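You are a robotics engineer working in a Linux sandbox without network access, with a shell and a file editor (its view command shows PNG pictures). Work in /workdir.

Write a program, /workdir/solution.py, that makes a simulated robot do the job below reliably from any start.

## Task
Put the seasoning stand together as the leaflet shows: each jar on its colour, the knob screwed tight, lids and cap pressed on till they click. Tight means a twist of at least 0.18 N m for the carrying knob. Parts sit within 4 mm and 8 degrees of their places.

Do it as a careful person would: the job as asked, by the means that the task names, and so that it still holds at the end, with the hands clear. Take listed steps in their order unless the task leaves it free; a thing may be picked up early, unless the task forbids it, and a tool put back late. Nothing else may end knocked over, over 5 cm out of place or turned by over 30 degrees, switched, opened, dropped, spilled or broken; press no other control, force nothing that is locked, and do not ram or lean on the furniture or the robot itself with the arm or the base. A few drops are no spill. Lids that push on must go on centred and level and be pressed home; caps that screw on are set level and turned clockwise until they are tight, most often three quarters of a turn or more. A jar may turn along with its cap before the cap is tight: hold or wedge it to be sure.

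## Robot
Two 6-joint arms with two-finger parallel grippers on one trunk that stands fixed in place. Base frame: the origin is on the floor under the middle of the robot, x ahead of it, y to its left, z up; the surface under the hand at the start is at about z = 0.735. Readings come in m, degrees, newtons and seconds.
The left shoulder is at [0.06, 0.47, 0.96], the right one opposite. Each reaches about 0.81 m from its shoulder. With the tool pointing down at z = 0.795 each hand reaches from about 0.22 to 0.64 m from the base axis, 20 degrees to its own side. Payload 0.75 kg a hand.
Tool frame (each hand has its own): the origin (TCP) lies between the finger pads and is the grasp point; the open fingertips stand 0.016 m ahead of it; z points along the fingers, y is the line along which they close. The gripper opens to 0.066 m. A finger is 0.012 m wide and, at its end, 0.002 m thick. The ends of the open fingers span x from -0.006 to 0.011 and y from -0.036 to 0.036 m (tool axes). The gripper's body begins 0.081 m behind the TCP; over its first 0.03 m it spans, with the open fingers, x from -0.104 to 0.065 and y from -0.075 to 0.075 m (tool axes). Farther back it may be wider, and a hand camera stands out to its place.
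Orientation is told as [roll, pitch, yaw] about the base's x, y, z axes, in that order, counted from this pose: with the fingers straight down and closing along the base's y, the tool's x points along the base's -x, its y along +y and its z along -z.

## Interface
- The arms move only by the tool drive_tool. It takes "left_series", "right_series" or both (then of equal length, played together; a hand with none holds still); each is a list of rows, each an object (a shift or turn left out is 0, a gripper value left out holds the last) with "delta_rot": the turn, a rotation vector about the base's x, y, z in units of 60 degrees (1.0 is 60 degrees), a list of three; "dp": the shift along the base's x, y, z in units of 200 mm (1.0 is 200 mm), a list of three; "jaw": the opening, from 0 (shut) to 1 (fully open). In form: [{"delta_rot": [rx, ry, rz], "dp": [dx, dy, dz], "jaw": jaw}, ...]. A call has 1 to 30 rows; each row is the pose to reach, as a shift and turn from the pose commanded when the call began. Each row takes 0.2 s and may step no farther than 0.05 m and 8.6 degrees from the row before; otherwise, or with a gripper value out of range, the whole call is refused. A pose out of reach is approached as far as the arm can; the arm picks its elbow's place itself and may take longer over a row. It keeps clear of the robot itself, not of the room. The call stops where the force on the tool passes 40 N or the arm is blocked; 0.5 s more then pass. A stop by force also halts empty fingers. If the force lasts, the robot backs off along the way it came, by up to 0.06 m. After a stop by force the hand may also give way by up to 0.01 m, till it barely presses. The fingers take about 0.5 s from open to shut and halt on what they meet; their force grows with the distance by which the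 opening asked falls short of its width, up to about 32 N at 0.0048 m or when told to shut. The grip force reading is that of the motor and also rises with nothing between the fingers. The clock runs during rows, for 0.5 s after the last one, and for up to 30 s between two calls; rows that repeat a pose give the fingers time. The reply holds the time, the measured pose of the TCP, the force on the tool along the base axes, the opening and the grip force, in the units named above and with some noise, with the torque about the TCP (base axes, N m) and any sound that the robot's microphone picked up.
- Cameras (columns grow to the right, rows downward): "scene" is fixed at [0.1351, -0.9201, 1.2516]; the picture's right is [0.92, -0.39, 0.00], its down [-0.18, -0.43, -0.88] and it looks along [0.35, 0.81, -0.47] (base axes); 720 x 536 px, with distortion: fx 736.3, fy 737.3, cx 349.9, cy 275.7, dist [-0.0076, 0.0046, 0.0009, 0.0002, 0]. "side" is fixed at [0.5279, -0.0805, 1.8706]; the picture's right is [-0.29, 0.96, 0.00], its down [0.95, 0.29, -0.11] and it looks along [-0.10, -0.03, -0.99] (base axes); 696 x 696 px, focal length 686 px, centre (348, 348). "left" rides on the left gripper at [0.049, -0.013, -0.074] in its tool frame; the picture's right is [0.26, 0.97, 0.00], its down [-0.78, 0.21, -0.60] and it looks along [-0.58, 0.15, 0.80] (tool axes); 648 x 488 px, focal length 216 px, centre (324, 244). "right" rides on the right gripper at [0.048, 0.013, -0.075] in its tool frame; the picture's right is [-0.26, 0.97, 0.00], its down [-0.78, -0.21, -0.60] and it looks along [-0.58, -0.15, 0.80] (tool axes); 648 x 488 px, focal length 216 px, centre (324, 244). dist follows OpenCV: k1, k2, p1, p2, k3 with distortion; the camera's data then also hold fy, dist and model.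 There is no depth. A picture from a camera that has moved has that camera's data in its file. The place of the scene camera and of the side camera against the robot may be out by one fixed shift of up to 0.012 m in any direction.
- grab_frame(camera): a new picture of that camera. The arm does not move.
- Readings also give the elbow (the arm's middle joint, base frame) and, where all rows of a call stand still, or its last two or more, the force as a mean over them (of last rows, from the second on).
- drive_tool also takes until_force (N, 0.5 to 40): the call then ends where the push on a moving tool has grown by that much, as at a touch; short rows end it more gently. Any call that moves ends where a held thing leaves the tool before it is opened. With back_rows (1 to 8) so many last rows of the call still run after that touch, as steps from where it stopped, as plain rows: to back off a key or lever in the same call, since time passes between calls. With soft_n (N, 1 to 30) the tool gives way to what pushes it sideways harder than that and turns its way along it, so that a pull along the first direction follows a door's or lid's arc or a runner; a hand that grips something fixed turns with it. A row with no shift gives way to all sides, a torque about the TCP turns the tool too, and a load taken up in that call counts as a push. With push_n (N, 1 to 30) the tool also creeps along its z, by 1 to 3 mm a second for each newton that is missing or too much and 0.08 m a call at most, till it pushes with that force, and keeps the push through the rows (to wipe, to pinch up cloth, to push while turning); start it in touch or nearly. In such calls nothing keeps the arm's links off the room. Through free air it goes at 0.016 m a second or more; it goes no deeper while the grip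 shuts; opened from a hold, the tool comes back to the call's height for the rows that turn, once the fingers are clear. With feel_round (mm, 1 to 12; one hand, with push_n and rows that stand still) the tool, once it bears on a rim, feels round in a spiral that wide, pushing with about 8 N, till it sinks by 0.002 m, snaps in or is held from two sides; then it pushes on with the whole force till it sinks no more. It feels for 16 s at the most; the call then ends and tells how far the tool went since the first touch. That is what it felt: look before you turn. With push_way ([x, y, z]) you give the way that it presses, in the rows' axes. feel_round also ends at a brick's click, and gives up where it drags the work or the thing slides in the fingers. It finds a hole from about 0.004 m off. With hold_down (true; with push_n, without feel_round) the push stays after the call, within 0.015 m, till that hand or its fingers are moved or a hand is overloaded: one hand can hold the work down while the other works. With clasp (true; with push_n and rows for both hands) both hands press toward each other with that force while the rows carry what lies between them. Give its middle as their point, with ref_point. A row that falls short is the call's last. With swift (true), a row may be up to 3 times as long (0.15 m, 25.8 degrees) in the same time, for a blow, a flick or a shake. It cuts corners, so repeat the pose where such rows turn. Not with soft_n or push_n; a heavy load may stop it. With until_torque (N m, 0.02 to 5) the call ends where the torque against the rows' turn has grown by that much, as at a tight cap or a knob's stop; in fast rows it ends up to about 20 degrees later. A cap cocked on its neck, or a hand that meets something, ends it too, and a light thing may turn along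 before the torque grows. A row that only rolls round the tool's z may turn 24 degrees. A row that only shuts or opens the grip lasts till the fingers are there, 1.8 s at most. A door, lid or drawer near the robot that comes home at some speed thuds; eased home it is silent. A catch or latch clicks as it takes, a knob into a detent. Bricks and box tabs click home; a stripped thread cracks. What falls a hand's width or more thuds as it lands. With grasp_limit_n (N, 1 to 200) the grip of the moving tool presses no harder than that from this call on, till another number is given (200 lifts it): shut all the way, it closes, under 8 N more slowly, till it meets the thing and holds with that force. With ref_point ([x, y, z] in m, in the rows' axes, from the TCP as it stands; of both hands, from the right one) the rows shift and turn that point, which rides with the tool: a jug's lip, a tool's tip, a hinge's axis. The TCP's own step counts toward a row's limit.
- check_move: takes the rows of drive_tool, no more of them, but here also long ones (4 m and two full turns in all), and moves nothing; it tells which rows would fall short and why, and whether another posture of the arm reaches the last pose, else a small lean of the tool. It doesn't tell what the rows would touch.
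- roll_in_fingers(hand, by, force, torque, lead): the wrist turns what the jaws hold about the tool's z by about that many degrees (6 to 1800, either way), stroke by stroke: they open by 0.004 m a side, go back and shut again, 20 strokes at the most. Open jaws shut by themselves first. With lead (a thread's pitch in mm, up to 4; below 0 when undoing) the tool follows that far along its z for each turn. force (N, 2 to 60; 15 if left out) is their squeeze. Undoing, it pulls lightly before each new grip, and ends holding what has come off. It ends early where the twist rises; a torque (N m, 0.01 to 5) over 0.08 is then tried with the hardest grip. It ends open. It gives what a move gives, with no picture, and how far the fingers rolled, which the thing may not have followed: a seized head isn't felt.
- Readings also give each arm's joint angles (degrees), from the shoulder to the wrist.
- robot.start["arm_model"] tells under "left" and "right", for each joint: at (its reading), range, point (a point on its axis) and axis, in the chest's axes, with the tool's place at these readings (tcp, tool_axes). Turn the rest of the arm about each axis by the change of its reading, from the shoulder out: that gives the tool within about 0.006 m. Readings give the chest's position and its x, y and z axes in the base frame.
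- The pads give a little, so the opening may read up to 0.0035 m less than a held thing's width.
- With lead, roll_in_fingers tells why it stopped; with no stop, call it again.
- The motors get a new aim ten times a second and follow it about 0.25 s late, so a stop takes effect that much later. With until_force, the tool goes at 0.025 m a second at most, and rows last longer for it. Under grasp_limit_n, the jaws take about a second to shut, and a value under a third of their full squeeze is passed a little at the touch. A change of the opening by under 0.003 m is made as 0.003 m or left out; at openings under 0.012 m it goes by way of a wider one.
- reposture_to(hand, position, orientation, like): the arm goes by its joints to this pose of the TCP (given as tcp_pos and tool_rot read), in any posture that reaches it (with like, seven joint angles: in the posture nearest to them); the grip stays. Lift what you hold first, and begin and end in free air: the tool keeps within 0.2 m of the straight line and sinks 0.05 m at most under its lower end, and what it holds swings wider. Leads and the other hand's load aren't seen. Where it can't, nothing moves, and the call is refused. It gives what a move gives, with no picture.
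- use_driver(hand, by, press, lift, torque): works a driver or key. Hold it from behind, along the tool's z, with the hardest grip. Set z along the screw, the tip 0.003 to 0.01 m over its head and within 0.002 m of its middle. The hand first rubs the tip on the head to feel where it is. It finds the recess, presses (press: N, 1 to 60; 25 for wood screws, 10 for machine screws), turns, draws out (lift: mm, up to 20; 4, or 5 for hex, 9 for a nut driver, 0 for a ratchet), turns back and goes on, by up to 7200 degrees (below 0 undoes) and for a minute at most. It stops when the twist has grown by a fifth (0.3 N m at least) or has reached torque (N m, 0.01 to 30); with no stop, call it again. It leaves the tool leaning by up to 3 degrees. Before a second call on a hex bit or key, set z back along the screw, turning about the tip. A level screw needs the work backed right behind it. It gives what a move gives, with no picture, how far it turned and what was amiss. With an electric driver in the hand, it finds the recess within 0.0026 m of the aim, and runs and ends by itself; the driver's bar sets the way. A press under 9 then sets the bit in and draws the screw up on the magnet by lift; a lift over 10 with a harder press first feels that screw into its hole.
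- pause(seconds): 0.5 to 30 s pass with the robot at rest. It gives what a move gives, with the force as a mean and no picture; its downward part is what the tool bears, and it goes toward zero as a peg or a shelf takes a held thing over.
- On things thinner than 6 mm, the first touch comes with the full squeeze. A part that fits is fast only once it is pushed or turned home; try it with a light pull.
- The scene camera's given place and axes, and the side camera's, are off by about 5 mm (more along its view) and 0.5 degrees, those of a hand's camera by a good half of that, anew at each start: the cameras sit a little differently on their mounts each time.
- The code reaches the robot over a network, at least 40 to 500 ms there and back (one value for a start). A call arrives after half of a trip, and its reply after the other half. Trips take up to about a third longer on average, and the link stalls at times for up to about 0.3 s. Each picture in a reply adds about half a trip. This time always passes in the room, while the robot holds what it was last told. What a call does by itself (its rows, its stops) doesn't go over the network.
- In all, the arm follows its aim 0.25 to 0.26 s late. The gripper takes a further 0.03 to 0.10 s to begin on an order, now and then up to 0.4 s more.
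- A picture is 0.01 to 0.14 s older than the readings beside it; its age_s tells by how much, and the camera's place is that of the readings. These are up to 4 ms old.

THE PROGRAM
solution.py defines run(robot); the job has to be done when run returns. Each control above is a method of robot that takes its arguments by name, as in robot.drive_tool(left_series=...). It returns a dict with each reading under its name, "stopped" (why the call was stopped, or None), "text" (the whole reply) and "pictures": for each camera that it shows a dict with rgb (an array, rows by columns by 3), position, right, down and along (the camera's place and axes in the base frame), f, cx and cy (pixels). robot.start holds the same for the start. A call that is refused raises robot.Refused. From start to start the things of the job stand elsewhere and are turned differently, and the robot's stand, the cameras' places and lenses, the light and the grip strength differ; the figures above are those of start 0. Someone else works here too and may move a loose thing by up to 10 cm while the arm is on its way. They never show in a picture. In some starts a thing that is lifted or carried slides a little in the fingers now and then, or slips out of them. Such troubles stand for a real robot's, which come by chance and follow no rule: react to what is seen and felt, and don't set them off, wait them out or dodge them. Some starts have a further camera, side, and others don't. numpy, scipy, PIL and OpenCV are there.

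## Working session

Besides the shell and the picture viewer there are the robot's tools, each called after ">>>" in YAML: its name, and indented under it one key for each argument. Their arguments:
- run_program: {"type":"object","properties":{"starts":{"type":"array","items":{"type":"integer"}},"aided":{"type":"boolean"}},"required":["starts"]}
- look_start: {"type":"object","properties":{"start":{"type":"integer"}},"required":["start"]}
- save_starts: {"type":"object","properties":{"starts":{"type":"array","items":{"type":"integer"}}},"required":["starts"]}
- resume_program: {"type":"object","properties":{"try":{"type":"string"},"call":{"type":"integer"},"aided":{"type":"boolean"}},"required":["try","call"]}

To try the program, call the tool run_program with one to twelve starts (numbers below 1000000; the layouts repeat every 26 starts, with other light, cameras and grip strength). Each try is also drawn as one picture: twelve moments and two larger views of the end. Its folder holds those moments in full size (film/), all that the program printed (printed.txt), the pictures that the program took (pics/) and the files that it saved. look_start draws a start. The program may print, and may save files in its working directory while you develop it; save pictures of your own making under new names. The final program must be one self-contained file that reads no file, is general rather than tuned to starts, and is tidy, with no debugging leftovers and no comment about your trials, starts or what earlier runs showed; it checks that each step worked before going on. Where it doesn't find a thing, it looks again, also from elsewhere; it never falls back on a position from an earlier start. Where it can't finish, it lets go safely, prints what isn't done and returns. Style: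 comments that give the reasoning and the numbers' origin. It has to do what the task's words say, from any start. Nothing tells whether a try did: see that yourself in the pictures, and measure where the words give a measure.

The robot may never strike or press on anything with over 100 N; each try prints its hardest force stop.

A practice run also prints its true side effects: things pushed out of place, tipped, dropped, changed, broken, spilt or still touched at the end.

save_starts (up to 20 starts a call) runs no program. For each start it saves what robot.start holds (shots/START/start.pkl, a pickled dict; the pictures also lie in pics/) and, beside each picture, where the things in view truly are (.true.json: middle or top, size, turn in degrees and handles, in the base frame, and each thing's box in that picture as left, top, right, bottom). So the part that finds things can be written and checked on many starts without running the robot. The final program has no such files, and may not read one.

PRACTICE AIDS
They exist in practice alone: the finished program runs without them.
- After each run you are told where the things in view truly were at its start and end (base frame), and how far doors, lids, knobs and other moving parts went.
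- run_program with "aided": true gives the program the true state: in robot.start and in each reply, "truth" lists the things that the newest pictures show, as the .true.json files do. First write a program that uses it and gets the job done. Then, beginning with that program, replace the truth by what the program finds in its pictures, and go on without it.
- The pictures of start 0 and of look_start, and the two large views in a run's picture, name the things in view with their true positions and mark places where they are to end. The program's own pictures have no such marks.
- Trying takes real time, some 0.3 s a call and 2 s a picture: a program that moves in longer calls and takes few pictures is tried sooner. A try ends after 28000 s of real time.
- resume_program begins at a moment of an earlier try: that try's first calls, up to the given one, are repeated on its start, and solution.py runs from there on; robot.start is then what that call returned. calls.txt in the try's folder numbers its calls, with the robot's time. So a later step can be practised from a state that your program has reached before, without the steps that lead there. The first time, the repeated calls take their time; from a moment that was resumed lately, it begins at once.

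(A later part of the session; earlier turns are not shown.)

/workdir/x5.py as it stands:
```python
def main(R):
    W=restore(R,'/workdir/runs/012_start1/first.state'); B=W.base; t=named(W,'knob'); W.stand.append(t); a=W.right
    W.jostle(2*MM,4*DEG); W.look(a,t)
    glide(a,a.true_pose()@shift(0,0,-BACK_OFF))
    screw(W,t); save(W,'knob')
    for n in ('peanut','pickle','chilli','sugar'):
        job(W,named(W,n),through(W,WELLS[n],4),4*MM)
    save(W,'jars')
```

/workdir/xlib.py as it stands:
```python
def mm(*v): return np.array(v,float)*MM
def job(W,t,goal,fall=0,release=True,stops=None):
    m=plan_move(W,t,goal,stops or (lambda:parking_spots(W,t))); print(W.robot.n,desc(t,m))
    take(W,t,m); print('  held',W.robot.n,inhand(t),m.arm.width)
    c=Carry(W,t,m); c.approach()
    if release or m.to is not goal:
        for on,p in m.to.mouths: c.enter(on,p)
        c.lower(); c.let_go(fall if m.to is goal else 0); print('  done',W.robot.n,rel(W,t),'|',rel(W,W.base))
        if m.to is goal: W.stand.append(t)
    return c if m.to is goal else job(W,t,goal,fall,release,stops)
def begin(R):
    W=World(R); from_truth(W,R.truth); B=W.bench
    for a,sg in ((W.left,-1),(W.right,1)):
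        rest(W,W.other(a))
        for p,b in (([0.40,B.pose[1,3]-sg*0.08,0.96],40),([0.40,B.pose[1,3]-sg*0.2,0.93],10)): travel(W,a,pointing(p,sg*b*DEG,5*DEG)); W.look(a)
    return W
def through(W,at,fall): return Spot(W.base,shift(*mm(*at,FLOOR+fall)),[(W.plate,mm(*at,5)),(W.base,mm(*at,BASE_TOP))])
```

```bash
cd /workdir; ls; wc -l src/*.py zdev.py xlib.py x5.py; cat mk.sh; cat src/a_geom.py src/b_parts.py
```

```text
E.pkl
V.pkl
V2.pkl
VS0.pkl
__pycache__
an1.py
an10.py
an2.py
an3.py
an4.py
an5.py
an6.py
an7.py
an8.py
an9.py
ba.py
ba2.py
ba3.py
ba4.py
cal1.py
crop.py
dev.py
e1.py
e2.py
ed.py
exp.py
f1.py
f2.py
f3.py
kin.py
lib0.py
m1.py
m2.py
mk.sh
mont.py
pics
plot.py
runs
shots
solution.py
src
start0
t1.py
t2.py
v
x1.py
x2.py
x3.py
x4.py
x5.py
xlib.py
zdev.py
  238 src/a_geom.py
  112 src/b_parts.py
  158 src/c_see.py
  168 src/d_arm.py
  147 src/e_world.py
  128 src/f_plan.py
  161 src/g_grip.py
  138 src/h_hand.py
   79 src/i_screw.py
   73 zdev.py
   17 xlib.py
    8 x5.py
 1427 total
#!/bin/bash
cd /workdir; cat src/[a-y]_*.py zdev.py "$@" > solution.py; python -m py_compile solution.py && wc -l solution.py
import itertools
from collections import namedtuple

import cv2
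import numpy as np
from scipy import ndimage
from scipy.spatial import ConvexHull
from scipy.spatial.transform import Rotation

MM = 0.001
DEG = np.pi / 180
UP = np.array([0.0, 0.0, 1.0])


# ---------------------------------------------------------------- poses (4 x 4 matrices)

def frame(rot=np.eye(3), pos=(0, 0, 0)):
    """A pose, or a stack of poses."""
    pose = np.zeros(np.broadcast_shapes(np.shape(rot)[:-2], np.shape(pos)[:-1]) + (4, 4))
    pose[..., :3, :3], pose[..., :3, 3], pose[..., 3, 3] = rot, pos, 1
    return pose


def shift(x=0.0, y=0.0, z=0.0):
    return frame(pos=[x, y, z])


def inverse(pose):
    back = np.swapaxes(pose[..., :3, :3], -1, -2)
    return frame(back, -(back @ pose[..., :3, 3:])[..., 0])


def apply(pose, points):
    moved = np.asarray(points) @ np.swapaxes(pose[..., :3, :3], -1, -2)
    return moved + (pose[..., None, :3, 3] if np.ndim(points) > 1 else pose[..., :3, 3])


def unit(v):
    return v / (np.linalg.norm(v, axis=-1, keepdims=True) + 1e-12)


def turn(vector):
    return cv2.Rodrigues(np.asarray(vector, float))[0]


def turn_of(rot):
    return Rotation.from_matrix(rot).as_rotvec()


def spin(angles, i, j):
    rots = np.zeros(np.shape(angles) + (3, 3)) + np.eye(3)
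    rots[..., i, i] = rots[..., j, j] = np.cos(angles)
    rots[..., j, i] = np.sin(angles)
    rots[..., i, j] = -np.sin(angles)
    return rots


def rot_y(angles):
    return spin(angles, 2, 0)


def rot_z(angles):
    return spin(angles, 0, 1)


def wrap(a):
    return (a + np.pi) % (2 * np.pi) - np.pi


def angle_between(a, b):
    return np.arctan2(np.linalg.norm(np.cross(a, b)), np.dot(a, b))


def swing(a, b):
    """The shortest rotation that takes direction a to direction b."""
    return turn(unit(np.cross(a, b) + [1e-9, 0, 0]) * angle_between(a, b))


def nudge(step, pivot):
    """The motion that turns by step[3:] about a pivot and shifts it by step[:3]."""
    rot = turn(step[3:])
    return frame(rot, pivot + step[:3] - rot @ pivot)


def difference(goal, pose):
    """Shift of the origin and rotation vector that take pose to goal."""
    return np.r_[goal[:3, 3] - pose[:3, 3], turn_of(goal[:3, :3] @ pose[:3, :3].T)]


def spread(shifts, turns, axes=np.eye(3)):
    """A 6 x 6 covariance from standard deviations along and about the given axes."""
    root = np.kron(np.eye(2), axes) * np.r_[np.ones(3) * shifts, np.ones(3) * turns]
    return root @ root.T


def carry(old, new):
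    """The matrix that takes a small motion told about one pivot to the same motion about another."""
    matrix = np.eye(6)
    matrix[:3, 3:] = np.cross(np.eye(3), new - old).T
    return matrix


# ---------------------------------------------------------------- shapes
# Each shape can tell its edges (for the cameras), which lines of sight it blocks, and how far
# points are from it (for keeping clear). Edges are rows of point and step to the next point.

EDGE_STEP = 1.0 * MM


def circle(x, y, z, radius):
    count = max(16, int(2 * np.pi * radius / EDGE_STEP))
    a = np.arange(count) * 2 * np.pi / count
    step = 2 * np.pi * radius / count
    return np.c_[x + radius * np.cos(a), y + radius * np.sin(a), z + 0 * a,
                 -step * np.sin(a), step * np.cos(a), 0 * a]


def line(a, b):
    a, b = np.asarray(a, float), np.asarray(b, float)
    count = max(2, int(np.linalg.norm(b - a) / EDGE_STEP))
    return np.c_[a + np.outer(np.arange(count) + 0.5, b - a) / count, np.tile((b - a) / count, (count, 1))]


def z_span(points, ray, low, high):
    """The stretch of each ray (0 at the point, 1 at the eye) that lies between two heights."""
    rise = np.where(np.abs(ray[:, 2]) < 1e-9, 1e-9, ray[:, 2])
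    a, b = (low - points[:, 2]) / rise, (high - points[:, 2]) / rise
    return np.maximum(np.minimum(a, b), 0), np.minimum(np.maximum(a, b), 1)


class Lathe:
    """A turned solid, from its profile of (radius, height) in mm, and the rings that show on it."""

    def __init__(self, profile, rings, centre=(0, 0)):
        self.profile = np.array(profile, float) * MM
        self.rings = np.vstack([np.zeros((0, 6))] + [circle(0, 0, z * MM, r * MM) for r, z in rings])
        self.centre = np.r_[centre, 0] * MM
        self.bands = [(a, b) for a, b in zip(self.profile, self.profile[1:]) if b[1] > a[1]]

    def edges(self, eye):
        eye = eye - self.centre
        found, away, bearing = [self.rings], np.hypot(eye[0], eye[1]), np.arctan2(eye[1], eye[0])
        for (r0, z0), (r1, z1) in self.bands:
            cosine = (r0 + (r1 - r0) * (eye[2] - z0) / (z1 - z0)) / max(away, 1e-6)
            if abs(cosine) < 1:
                for a in bearing + np.arccos(cosine) * np.array([-1, 1]):
                    c, s = np.cos(a), np.sin(a)
                    found.append(line([r0 * c, r0 * s, z0], [r1 * c, r1 * s, z1]))
        return np.vstack(found) + np.r_[self.centre, 0, 0, 0]

    def blocks(self, points, eye, skin):
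        points, ray = points - self.centre, eye - points
        hit = np.zeros(len(points), bool)
        for (r0, z0), (r1, z1) in self.bands:
            t0, t1 = z_span(points, ray, z0 + 0.1 * MM, z1 - 0.1 * MM)
            slope = (r1 - r0) / (z1 - z0)
            radius, growth = r0 + skin + slope * (points[:, 2] - z0), slope * ray[:, 2]
            a = ray[:, 0] ** 2 + ray[:, 1] ** 2 - growth ** 2
            b = points[:, 0] * ray[:, 0] + points[:, 1] * ray[:, 1] - radius * growth
            c = points[:, 0] ** 2 + points[:, 1] ** 2 - radius ** 2
            for t in (t0, t1, np.clip(-b / np.where(a > 1e-12, a, 1e-12), t0, t1)):
                hit |= (t0 < t1) & (a * t * t + 2 * b * t + c < 0)
        return hit

    def distance(self, points):
        points = points - self.centre
        r, z = np.hypot(points[..., 0], points[..., 1]), points[..., 2]
        best = np.inf
        for (r0, z0), (r1, z1) in self.bands:
            side = r - np.interp(z, [z0, z1], [r0, r1])
            end = np.maximum(z0 - z, z - z1)
            best = np.minimum(best, np.where((side > 0) & (end > 0), np.hypot(side, end), np.maximum(side, end)))
        return best

    def skin(self):
        """Points on the surface."""
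        heights = [(r, z) for (r0, z0), (r1, z1) in self.bands
                   for r, z in np.linspace([r0, z0], [r1, z1], 2 + int((z1 - z0) / (12 * MM)))]
        a = np.arange(12) * np.pi / 6
        return np.vstack([np.c_[r * np.cos(a), r * np.sin(a), z + 0 * a] for r, z in heights]) + self.centre


class Slab:
    """A board (lowest and highest corner, mm) with round holes (x, y, radius, height of the floor)."""

    def __init__(self, low, high, holes=(), discs=(), foot=True):
        self.low, self.high = np.array(low, float) * MM, np.array(high, float) * MM
        self.holes = np.array(holes, float).reshape(-1, 4) * MM
        (x0, y0, z0), (x1, y1, z1) = self.low, self.high
        corners = [(x0, y0), (x1, y0), (x1, y1), (x0, y1), (x0, y0)]
        found = [line([*a, z], [*b, z]) for a, b in zip(corners, corners[1:]) for z in (z1, z0)[:1 + foot]]
        found += [circle(x, y, z, r) for x, y, r, floor in self.holes for z in (z1, floor)]
        found += [circle(*np.array([x, y, z, r]) * MM) for x, y, r, z in discs]
        self.lines = np.vstack(found)

    def edges(self, eye):
        return self.lines

    def blocks(self, points, eye, skin):
        ray = eye - points
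        ray = np.where(np.abs(ray) < 1e-9, 1e-9, ray)
        grow = np.array([skin, skin, -0.1 * MM])
        a, b = (self.low - grow - points) / ray, (self.high + grow - points) / ray
        t0, t1 = np.maximum(np.minimum(a, b).max(1), 0), np.minimum(np.maximum(a, b).min(1), 1)
        hit = t0 < t1
        enter, leave = points + t0[:, None] * ray, points + t1[:, None] * ray
        for x, y, r, floor in self.holes:
            hit &= ~((np.hypot(*(enter[:, :2] - [x, y]).T) < r - skin) & (enter[:, 2] > floor - 0.5 * MM)
                     & (np.hypot(*(leave[:, :2] - [x, y]).T) < r - skin))
        return hit

    def distance(self, points):
        beyond = np.maximum(self.low - points, points - self.high)
        best = np.linalg.norm(np.maximum(beyond, 0), axis=-1) + np.minimum(beyond.max(-1), 0)
        for x, y, r, floor in self.holes:
            inside = r - np.hypot(points[..., 0] - x, points[..., 1] - y)
            best = np.maximum(best, np.minimum(inside, points[..., 2] - floor) if floor > self.low[2] else inside)
        return best

    def skin(self):
        return np.vstack([self.lines[::12, :3], self.low, self.high])


class Hull:
    """A convex piece of the gripper, from its corners in mm."""

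    def __init__(self, corners):
        self.corners = np.array(corners, float) * MM
        self.faces = np.unique(ConvexHull(self.corners).equations.round(7), axis=0)

    def blocks(self, points, eye, skin):
        outside = points @ self.faces[:, :3].T + self.faces[:, 3] - skin
        rate = (eye - points) @ self.faces[:, :3].T
        t = -outside / np.where(np.abs(rate) < 1e-12, 1e-12, rate)
        return np.where(rate < 0, t, 0).max(1).clip(0) < np.where(rate >= 0, t, 1).min(1).clip(None, 1)

    def distance(self, points):
        return (points @ self.faces[:, :3].T + self.faces[:, 3]).max(-1)


# ---------------------------------------------------------------- the kit and the gripper
# Sizes are in mm, measured on the parts. A turned part has its origin in the middle of its foot.
# The bench (the mat and what is fixed round it) has its origin on the mat, where the base is laid out.

MAT_TOP, TABLE_TOP = 0.745, 0.735
CORNERS = [(-1, -1), (-1, 1), (1, -1), (1, 1)]
WELLS = {name: (35 * sx, 56 * sy) for name, (sx, sy) in zip(("sugar", "chilli", "pickle", "peanut"), CORNERS)}
SPOON_HOLES = [(35 * sx, 108 * sy) for sx, sy in CORNERS]
POT_HOLE = (-46, 0)
COLLARS = [(-37, 254.7 + 60 * k) for k in (-1, 0, 1, 2)]
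RAILS = (112.9, 284.7, 16)
BASE_TOP, FLOOR, PLATE_FOOT, PLATE_TOP, STUD_TOP = 19.5, 10, 49.5, 54.5, 67.2


class Wire:
    """Edges with nothing behind them."""

    def __init__(self, rows):
        self.rows = np.vstack(rows)

    def edges(self, eye):
        return self.rows

    def blocks(self, points, eye, skin):
        return np.zeros(len(points), bool)


def drum(radius, low, high, bore=0):
    return Lathe([(radius, low), (radius, high)], [(r, z) for r in (radius, bore) if r for z in (low, high)])


class Kind:
    """What a camera sees of a part, what it is to keep clear of, and its height."""

    def __init__(self, seen, solid=None, height=0):
        self.seen, self.solid, self.height = seen, solid or seen, height * MM
        self.skin = np.vstack([shape.skin() for shape in self.solid])
        self.boxes = [(shape.skin().min(0), shape.skin().max(0)) for shape in self.solid]
        self.middle = (self.skin.min(0) + self.skin.max(0)) / 2
        self.reach = np.linalg.norm(self.skin - self.middle, axis=1).max()


FIXED = [Slab([-86.9, -416.3, -10], [195, 418.7, 0], foot=False)] + [
    Lathe([(12, 0), (12, 15.5)], [(12, 0), (12, 15.5)], at) for at in COLLARS]
# Also to be kept clear of: the mat's rim, the leaning leaflet (in two steps), the wall at the table's left end.
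BENCH = Kind(FIXED + [Wire([line([0.195, -0.4, 0.0145], [0.195, 0.4, 0.0145])])],
             FIXED + [Slab([195, -416, -10], [207, 418, 14.5]), Slab([228, -310, -10], [420, 130, 100]),
                      Slab([265, -310, 100], [420, 130, 300]), Slab([-115, 590, -10], [400, 800, 700])])
BASE = Kind([Slab([-70, -125, 0], [70, 125, BASE_TOP],
                  [(*at, 25.7, FLOOR) for at in WELLS.values()] + [(*at, 6.7, FLOOR) for at in SPOON_HOLES]
                  + [(*POT_HOLE, 13.75, FLOOR)], [(*at, 18.9, FLOOR) for at in WELLS.values()]),
             Lathe([(3, BASE_TOP), (3, STUD_TOP)], [(3, STUD_TOP)])], height=BASE_TOP)
PLATE = Kind([Slab([-70, -125, 0], [70, 125, 5], [(*at, 26.5, 0) for at in WELLS.values()]
                   + [(*at, 7.6, 0) for at in SPOON_HOLES] + [(*POT_HOLE, 14.6, 0), (0, 0, 3.5, 0)])], height=5)
SPACER = Kind([drum(11, 0, 30, 3.5)], height=30)
KNOB = Kind([Lathe([(10.9, 0), (10.9, 18), (7.8, 30), (7.8, 64), (16.8, 69.5), (16.8, 86.2), (14.2, 90)],
                   [(10.9, 0), (10.9, 18), (16.8, 69.5), (16.8, 86.2), (14.2, 90)])], height=90)
# The glass hardly shows, so a jar is measured by its contents.
JAR = Kind([drum(22.5, 4.2, 55)], [drum(25, 0, 70)], height=70)
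LID = Kind([Lathe([(28, 0), (28, 9.6), (7.1, 9.6), (7.1, 23), (1, 25)], [(28, 9.6), (7.1, 9.6), (7.1, 23)])], height=25)
POT = Kind([Lathe([(12.75, 0), (12.75, 60.3), (11.35, 60.3), (11.35, 68.5)],
                  [(12.75, 0), (12.75, 60.3), (11.35, 68.5)])], height=70)
CAP = Kind([Lathe([(15, 0), (15, 17), (13, 19)], [(15, 0), (15, 17), (13, 19)])], height=19)
BOWL = Wire([[[-3 * MM, 12.9 * MM * np.cos(a), (86.5 + 17.2 * np.sin(a)) * MM, 0, -MM * np.sin(a), MM * np.cos(a)]
              for a in np.linspace(-1, np.pi + 1, 80)]])
SPOON = Kind([Lathe([(6, 0), (6, 69)], [(6, 0)]), BOWL],
             [drum(6, 0, 70), Slab([-4.5, -9, 70], [4.5, 9, 104]), Slab([-4.5, -13, 77], [4.5, 13, 97])], height=104)

# A finger's cross-sections in the tool frame: z, lowest and highest x, and how far its inner and
# outer face lie outside half the opening.
FINGER = np.array([[15.4, -1.5, 8.4, 0, 1.8], [-38.6, -21, 19.3, 5.5, 26.1],
                   [-50, -26, 31, 6.6, 30], [-78, -26, 26, 0, 30]])
# Balls (x, y, z, radius) round the rail, the hand camera, the block opposite it, and the wrist.
BODY = np.array([(x, y, -95, 14) for x in (-10, 10) for y in range(-63, 64, 18)]
                + [(x, y, -84, 15) for x in (32, 50) for y in (-14, 14)]
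                + [(x, y, -120, 22) for x in (-87, -62, -35) for y in (-8, 8)]
                + [(0, 0, z, 40) for z in (-128, -160, -200)], float)


def finger_corners(sections, width, side):
    return [(x, side * (width / 2 / MM + y), z) for z, x0, x1, y0, y1 in sections for x in (x0, x1) for y in (y0, y1)]


def finger_hulls(width):
    return [Hull(finger_corners(FINGER[k:k + n], width, side)) for k, n in ((0, 2), (1, 3)) for side in (-1, 1)]


def finger_edges(width):
    """The sharp edges of both fingers; they show the camera where it sits on the hand."""
    def at(x, z, out=0.0):
        return np.array([x, width / 2 / MM + 0.52 + 0.102 * (10 - z) + out, z]) * MM
    near, far, notch = at(8.4, 15.4), at(-1.5, 15.4), at(2.23, -2.22)
    rows = np.vstack([line(near, far), line(far, at(-26.5, -54)), line(near, at(20, -42)),
                      line(at(8.4, 15.4, 1.74), at(19.3, -38.6, 20.6)), line(notch, at(-17.1, -56.2)),
                      line(notch, at(11.7, -48.8)), line(at(-17.1, -56.2), at(15, -56.2))])
    return Wire([rows, rows * [1, -1, 1, 1, -1, 1]])


def hand_balls(width):
    """Points on the fingers and balls round the rest of the hand (x, y, z, radius in m).

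    The farther from the fingertips, the more each is grown: the hand's tilt is less sure than its place.
    """
    heights = np.array([15.4, 12, 8, 4, 0, -5, -11, -18, -25, -32, -39, -50, -62, -75])
    sections = np.array([np.interp(-heights, -FINGER[:, 0], column) for column in FINGER.T]).T
    middles = [(z, (x0 + x1) / 2, (x0 + x1) / 2, y0, y1) for z, x0, x1, y0, y1 in sections]
    points = np.unique([p for side in (-1, 1) for p in finger_corners([*sections, *middles], width, side)], axis=0)
    balls = np.vstack([np.c_[points, np.zeros(len(points))], BODY])
    balls[:, 3] += 0.022 * (15.4 - balls[:, 2])
    return balls * MM
```

```bash
cd /workdir; cat src/c_see.py src/d_arm.py
```

```text
# ---------------------------------------------------------------- fitting edges

class View:
    """A picture, with the pose of its camera (columns: right, down, along) as far as it is known."""

    def __init__(self, picture):
        rgb = np.ascontiguousarray(picture["rgb"])
        self.f, self.centre = picture["f"], np.array([picture["cx"], picture["cy"]]) - 0.5
        axes = np.array([picture["right"], picture["down"], picture["along"]], float).T
        self.pose = frame(Rotation.from_matrix(axes).as_matrix(), picture["position"])
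        self.rgb, self.size = rgb, np.array(rgb.shape[1::-1])
        self.smooth = cv2.GaussianBlur(rgb.astype(np.float32), (0, 0), 0.6)
        self.cov = np.zeros((6, 6))

    @property
    def eye(self):
        return self.pose[:3, 3]

    def project(self, points):
        local = (points - self.eye) @ self.pose[:3, :3]
        return self.f * local[..., :2] / np.maximum(local[..., 2:], 1e-4) + self.centre

    def rays(self, pixels):
        flat = (np.asarray(pixels, float) - self.centre) / self.f
        return np.concatenate([flat, np.ones_like(flat[..., :1])], -1) @ self.pose[:3, :3].T

    def on_plane(self, pixels, height):
        rays = self.rays(pixels)
        return self.eye + rays * (height - self.eye[2]) / np.minimum(rays[..., 2:], -1e-6)

    def inside(self, pixels, margin=3):
        return np.all((pixels > margin) & (pixels < self.size - 1 - margin), axis=-1)

    def sample(self, image, pixels):
        pixels = pixels.astype(np.float32)
        return cv2.remap(image, pixels[..., 0], pixels[..., 1], cv2.INTER_LINEAR, borderMode=cv2.BORDER_REPLICATE)


def hidden(points, eye, solids, skin):
    """Which points lie behind one of the solids, a list of (shape, pose), each grown by skin."""
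    out = np.zeros(len(points), bool)
    for shape, pose in solids:
        back = inverse(pose)
        out |= shape.blocks(apply(back, points), apply(back, eye), skin)
    return out


def visible_edges(view, solids, covers, spacing=3.0, most=700):
    """Points and unit tangents on the edges of solids that the camera sees past the covers."""
    rows = []
    for shape, pose in solids:
        local = shape.edges(apply(inverse(pose), view.eye))
        rows.append(np.c_[apply(pose, local[:, :3]), local[:, 3:] @ pose[:3, :3].T])
    rows = np.vstack(rows)
    pixels = view.project(rows[:, :3])
    keep = view.inside(pixels)
    rows, pixels = rows[keep], pixels[keep]
    run = np.cumsum(np.linalg.norm(view.project(rows[:, :3] + rows[:, 3:]) - pixels, axis=1))
    if len(rows):
        rows = rows[np.diff(np.floor(run / max(spacing, run[-1] / (2 * most))), prepend=-1) > 0]
    rows = rows[~hidden(rows[:, :3], view.eye, solids, -0.3 * MM)]
    rows = rows[~hidden(rows[:, :3], view.eye, covers, 1.0 * MM)]
    return rows[:, :3], unit(rows[:, 3:])


class Profiles:
    """How strongly the picture shows an edge at each offset across each expected edge point."""
    STEP = 0.5

    def __init__(self, view, points, tangents, pivot, reach):
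        self.pixels = view.project(points)
        along = unit(view.project(points + 1e-4 * tangents) - self.pixels)
        self.normals = along[:, ::-1] * [1, -1]
        local = (points - view.eye) @ view.pose[:3, :3]
        pull = np.c_[self.normals, -(self.normals * local[:, :2]).sum(1) / local[:, 2]] * view.f / local[:, 2:]
        pull = pull @ view.pose[:3, :3].T
        self.rates = np.c_[pull, np.cross(points - pivot, pull)]  # pixels across the edge per unit of motion
        self.offsets = np.arange(-reach - 2, reach + 2.1, self.STEP)
        grid = self.pixels[:, None] + self.offsets[:, None] * self.normals[:, None]
        colour = sum(view.sample(view.smooth, grid + k * along[:, None]) for k in (-1.2, 0, 1.2)) / 3
        slope = ndimage.gaussian_filter1d(colour, 1.4, axis=1, order=1) / self.STEP
        # Contrast is judged against the local brightness, so that edges count alike in light and shade.
        # Its peak is found without that division, which would pull it to the darker side.
        self.size = np.linalg.norm(slope, axis=2)
        level = ndimage.uniform_filter1d(colour.mean(2), 9, axis=1) + 25
        self.strength = 1 - np.exp(-(self.size / level / 0.055) ** 2)
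        middle = self.size[:, 1:-1]
        self.peaks = np.pad((middle >= self.size[:, :-2]) & (middle > self.size[:, 2:]), ((0, 0), (1, 1)))
        bend = np.minimum(self.size[:, :-2] - 2 * middle + self.size[:, 2:], -1e-9)
        fine = np.pad(((self.size[:, :-2] - self.size[:, 2:]) / (2 * bend)).clip(-1, 1), ((0, 0), (1, 1)))
        self.places = self.offsets + fine * self.STEP

    def table(self, blur):
        """Closeness to a strong edge for every offset."""
        ticks = self.peaks * self.strength
        width = int(3 * blur / self.STEP)
        fall = -0.5 * (np.arange(-width, width + 1) * self.STEP / blur) ** 2
        return np.exp(ndimage.grey_dilation(np.log(ticks + 1e-3), structure=fall[None], mode="constant", cval=-7))

    def search(self, mean, cov, scatter, rng, tries=600):
        """The motion that lays most points on edges: random tries, narrowed round the best ones."""
        weight = np.linalg.inv(cov + 1e-14 * np.eye(6))
        base = np.arange(len(self.rates))[:, None] * len(self.offsets)
        best = np.zeros((1, 6))
        for _ in range(7):
            sigma = np.sqrt(np.median(np.einsum("ij,jk,ik->i", self.rates, scatter, self.rates)))
            table = self.table(np.clip(0.35 * sigma, 0.8, 4)).ravel()
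            steps = best[rng.integers(len(best), size=tries)]
            steps = np.vstack([best, steps + rng.multivariate_normal(np.zeros(6), scatter, tries, method="eigh")])
            index = ((self.rates @ steps.T - self.offsets[0]) / self.STEP + 0.5).astype(int)
            score = table[base + index.clip(0, len(self.offsets) - 1)].sum(0)
            score -= 0.004 * len(base) * np.einsum("ij,jk,ik->i", steps - mean, weight, steps - mean)
            best = steps[np.argsort(-score)[:12]]
            scatter = 0.3 * scatter + 0.15 * np.cov(best.T)
            if sigma < 0.8:
                break
        return best[0]

    def solve(self, step, mean, cov):
        """Robust least squares on the nearest edges; gives the motion, the edges' weight and pull, and matches."""
        weight = np.linalg.inv(cov + 1e-14 * np.eye(6))
        rows = np.arange(len(self.rates))
        for width in (1.6, 1.2, 0.9, 0.7, 0.7, 0.7):
            miss = self.places - (self.rates @ step)[:, None]
            liking = self.peaks * self.strength * np.exp(-0.5 * (miss / (1.4 * width)) ** 2)
            pick = liking.argmax(1)
            match = liking[rows, pick]
            # Neighbouring points share their errors, so each counts as if it were good to 1 px only.
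            normal, pull = (self.rates.T * match) @ self.rates, self.rates.T @ (match * self.places[rows, pick])
            step = np.linalg.solve(normal + weight, pull + weight @ mean)
        return step, normal, pull - normal @ mean, match


# A fit: the motion, what the edges alone say of it (as a weight and a weighted value), the share of
# the edge points that found an edge, and their number.
Fit = namedtuple("Fit", "motion weight pull share count")


def fit(view, solids, covers, cov, pivot, rng):
    """The rigid motion (about pivot, with prior cov) that lays the solids' edges on the picture's."""
    motion, wide = np.eye(4), cov
    for lap in range(5):
        points, tangents = visible_edges(view, [(s, motion @ p) for s, p in solids], covers)
        if len(points) < 8:
            return Fit(np.eye(4), np.zeros((6, 6)), np.zeros(6), 0.0, 0)
        here = apply(motion, pivot)
        mean = np.r_[pivot - here, -turn_of(motion[:3, :3])]
        rates = Profiles(view, points, tangents, here, 0).rates
        sigma = np.sqrt(np.percentile(np.einsum("ij,jk,ik->i", rates, wide, rates), 80))
        profiles = Profiles(view, points, tangents, here, np.clip(3 * sigma, 3, 45).round())
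        step = profiles.search(mean, cov, wide, rng) if sigma > 1 else np.zeros(6)
        step, weight, pull, match = profiles.solve(step, mean, cov)
        motion, wide = nudge(step, here) @ motion, wide / 16
        if sigma < 1 and np.abs(rates @ step).mean() < 1:
            break
    return Fit(motion, weight, pull, match.mean(), len(match))


# ---------------------------------------------------------------- the arms
# Link lengths follow from robot.start["arm_model"]. Joint angles are counted alike for both arms:
# the tool's axes are Rz(q1) Ry(q2 + q3) Rz(q4) Ry(q5) Rz(q6).

SHOULDERS = {"left": np.array([0.06, 0.47, 0.96]), "right": np.array([0.06, -0.47, 0.96])}
UPPER_ARM, CRANK, FOREARM, HAND = 0.30594, np.arctan2(0.06, 0.3), 0.3, 0.1997
# Inside the joints' ranges, short of the straight elbow and the straight wrist, where small
# shifts of the tool take large turns of the joints.
LOWEST = np.array([-150, -95, 24, -80, 14, -160]) * DEG
HIGHEST = np.array([150, 67.5, 165, 80, 121, 160]) * DEG
# A joint that sticks breaks away only for a step of this size; sliding, it lands about this far off.
LEAST_STEP = np.array([0.18, 0.12, 0.2, 0.1, 0.1, 0.15]) * DEG
LANDING = np.array([0.09, 0.15, 0.2, 0.0, 0.0, 0.0]) * DEG
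FINGERS_DOWN = np.diag([-1.0, 1, -1])
FULLY_OPEN = 0.066


def links(side, q):
    """The tool's pose, and a point on each joint's axis and its direction; q may be a stack."""
    waist = rot_z(q[..., 0])
    fore = waist @ rot_y(q[..., 1] + q[..., 2])
    rolled = fore @ rot_z(q[..., 3])
    tool = rolled @ rot_y(q[..., 4]) @ rot_z(q[..., 5])
    elbow = SHOULDERS[side] + UPPER_ARM * (waist @ rot_y(q[..., 1] + CRANK))[..., 2]
    wrist, shoulder = elbow + FOREARM * fore[..., 2], SHOULDERS[side] + 0 * elbow
    return (frame(tool, wrist + HAND * tool[..., 2]), np.stack([shoulder, shoulder, elbow, wrist, wrist, wrist], -2),
            np.stack([waist[..., 2], waist[..., 1], waist[..., 1], fore[..., 2], rolled[..., 1], tool[..., 2]], -2))


def forward(side, q):
    return links(side, q)[0]


def jacobian(side, q):
    tool, points, axes = links(side, q)
    return np.c_[np.cross(axes, tool[:3, 3] - points), axes].T


def backward(side, poses):
    """The joint angles (elbow up) for a pose or a stack of them; the elbow is straight where it is too far."""
    way = poses[..., :3, 3] - HAND * poses[..., :3, 2] - SHOULDERS[side]
    cosine = (((way ** 2).sum(-1) - UPPER_ARM ** 2 - FOREARM ** 2) / (2 * UPPER_ARM * FOREARM)).clip(-1, 1)
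    bend, waist = np.arccos(cosine), np.arctan2(way[..., 1], way[..., 0])
    lean = (np.arctan2(np.hypot(way[..., 0], way[..., 1]), way[..., 2])
            - np.arctan2(FOREARM * np.sin(bend), UPPER_ARM + FOREARM * cosine))
    m = np.swapaxes(rot_z(waist) @ rot_y(lean + bend), -1, -2) @ poses[..., :3, :3]
    return np.stack([waist, lean - CRANK, bend + CRANK, np.arctan2(m[..., 1, 2], m[..., 0, 2]),
                     np.arccos(m[..., 2, 2].clip(-1, 1)), np.arctan2(m[..., 2, 1], -m[..., 2, 0])], -1)


def leeway(q):
    """How far the joint nearest to its limit is from it."""
    return np.minimum(q - LOWEST, HIGHEST - q).min(-1)


def pointing(position, bearing, tilt, roll=0.0):
    """A tool pose with the fingers tilted from straight down toward a bearing."""
    return frame(rot_z(bearing) @ rot_y(np.pi - tilt) @ rot_z(roll), position)


class Arm:
    """One arm: its readings, its aim, and how its true pose differs from the readings."""
    # The errors: joint offsets, joint gains, sag of three joints, a part that changes with the
    # posture, the shoulder's shift and turn, and the tool's shift.
    DOUBT = np.r_[[3.5 * DEG] * 6, [0.012] * 6, [0.7 * DEG] * 3, [0.25 * DEG] * 6, [4 * MM] * 3, [0.4 * DEG] * 3,
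                  [2 * MM] * 3]
    LOCAL = slice(15, 21)

    def __init__(self, robot, side):
        self.robot, self.side = robot, side
        self.errors = np.zeros(len(self.DOUBT))
        # For each joint: how far it sags from its aim, and its friction as a multiple of the usual.
        self.play, self.play_cov = np.tile([0.0, 1.0], (6, 1)), np.tile(np.diag([0.7 * DEG, 0.15]) ** 2, (6, 1, 1))
        self.read(robot.start)
        self.aim, self.opening, self.held, self.looked_from = self.q, FULLY_OPEN, None, self.q

    def read(self, reply):
        side = self.side
        rot = Rotation.from_euler("xyz", reply[side + "_tool_rot"], degrees=True).as_matrix() @ FINGERS_DOWN
        q = np.array(reply[side + "_joint angles"])[[0, 1, 3, 4, 5, 6]] * DEG
        self.q = q * [-1, 1, 1, -1, 1, -1] if side == "left" else q
        self.refine(frame(rot, reply[side + "_tcp_pos"]), 0.06 * DEG)
        self.width, self.force = reply[side + "_gripper_width"], np.array(reply[side + "_wrist_force"])
        self.reply = reply

    def refine(self, pose, turn_doubt):
        """Joint readings are good to 0.05 degrees only; the tool's pose, good to 0.15 mm, sharpens them."""
        rates = jacobian(self.side, self.q) * 0.05 * DEG
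        gain = rates.T @ np.linalg.inv(rates @ rates.T + spread(0.15 * MM, turn_doubt))
        self.q = self.q + 0.05 * DEG * gain @ difference(pose, forward(self.side, self.q))

    @staticmethod
    def joint_terms(q):
        """How each of the first 21 errors turns each joint."""
        terms, joints = np.zeros(q.shape + (21,)), np.arange(6)
        terms[..., joints, joints] = terms[..., joints, joints + 15] = 1
        terms[..., joints, joints + 6] = q - [0, 0.4, 1, 0, 1.2, 0]
        terms[..., [1, 2, 4], [12, 13, 14]] = np.sin(np.cumsum(q[..., [1, 2, 4]], -1) + [CRANK, 0, 0])
        return terms

    def true_pose(self, q=None):
        q = self.q if q is None else q
        return (nudge(self.errors[21:27], SHOULDERS[self.side])
                @ forward(self.side, q + self.joint_terms(q) @ self.errors[:21]) @ shift(*self.errors[27:]))

    def true_rates(self, pivot):
        """How each error shifts and turns the tool, told about a pivot."""
        terms, pose = self.joint_terms(self.q), self.true_pose()
        by_joints = jacobian(self.side, self.q + terms @ self.errors[:21]) @ terms
        return np.c_[carry(pose[:3, 3], pivot) @ by_joints, carry(SHOULDERS[self.side], pivot),
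                     np.vstack([pose[:3, :3], np.zeros((3, 3))])]

    def joints_for(self, poses):
        """The readings at which the tool truly has a pose, or each of a stack of poses."""
        q = backward(self.side, inverse(nudge(self.errors[21:27], SHOULDERS[self.side])) @ poses
                     @ shift(*-self.errors[27:]))
        read = q
        for _ in range(3):
            read = q - self.joint_terms(read) @ self.errors[:21]
        return read

    @staticmethod
    def slack(q):
        """How far friction makes a sliding joint trail its aim as a rule; at the shoulder it grows with the reach."""
        reach = np.linalg.norm((forward("left", q)[:3, 3] - SHOULDERS["left"])[:2])
        return np.array([0.26, 0.1 + 1.45 * reach, 0.33, 0.05, 0.05, 0.19]) * DEG

    def drive(self, aims, **options):
        """Send the motors through a list of aims. Gives why the robot stopped, or None."""
        for first in range(0, len(aims), 30):
            part, start = np.array(aims[first:first + 30]), forward(self.side, self.aim)
            steps = [difference(pose, start) for pose in forward(self.side, part)]
            rows = [{"dp": (step[:3] / 0.2).tolist(), "delta_rot": (step[3:] / (60 * DEG)).tolist(),
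                     "jaw": float(self.opening / FULLY_OPEN)} for step in steps]
            self.read(self.robot.drive_tool(**{self.side + "_series": rows}, **options))
            if self.reply["stopped"]:
                self.aim = self.q
                return self.reply["stopped"]
            self.aim = part[-1]
        return None

    def follow(self, path, touching=False, **options):
        """Take the joints through a list of postures. Each is aimed ahead by its slack, or not at all if it is to stay."""
        was, turned_at, ways, aims = self.q, self.q, np.zeros(6), []
        for q in path:
            gone = q - turned_at
            fresh = (np.abs(gone) > 0.6 * LEAST_STEP) | (gone * ways > 0)
            ways, turned_at = np.where(fresh, np.sign(gone), ways), np.where(fresh, q, turned_at)
            aims.append(turned_at + self.play[:, 0] + self.play[:, 1] * ways * self.slack(q))
        stopped = self.drive(aims, **options)
        moved = self.q - was
        self.play_cov[:, 0, 0] += (0.02 * np.linalg.norm(moved) + 0.04 * DEG) ** 2
        if not stopped and not touching:
            # Where the joints landed tells their sag and friction; one that stuck has more than it was given.
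            rates = np.c_[np.ones(6), ways * self.slack(self.q)]
            lag = self.aim - self.q + 0.15 * DEG * ways * (np.abs(moved) < 0.07 * DEG) * (LANDING > 0)
            link = np.einsum("ijk,ik->ij", self.play_cov, rates)
            gain = link * (np.abs(ways) / ((link * rates).sum(1) + (0.2 * DEG) ** 2))[:, None]
            self.play = self.play + gain * (lag - (rates * self.play).sum(1))[:, None]
            self.play_cov = self.play_cov - gain[:, :, None] * link[:, None]
        return stopped

    def grip(self, opening, **options):
        self.opening = float(np.clip(opening, 0, FULLY_OPEN))
        self.play_cov[:, 0, 0] += (0.2 * DEG) ** 2  # the load is about to change
        return self.drive([self.aim] * 2, **options)
```

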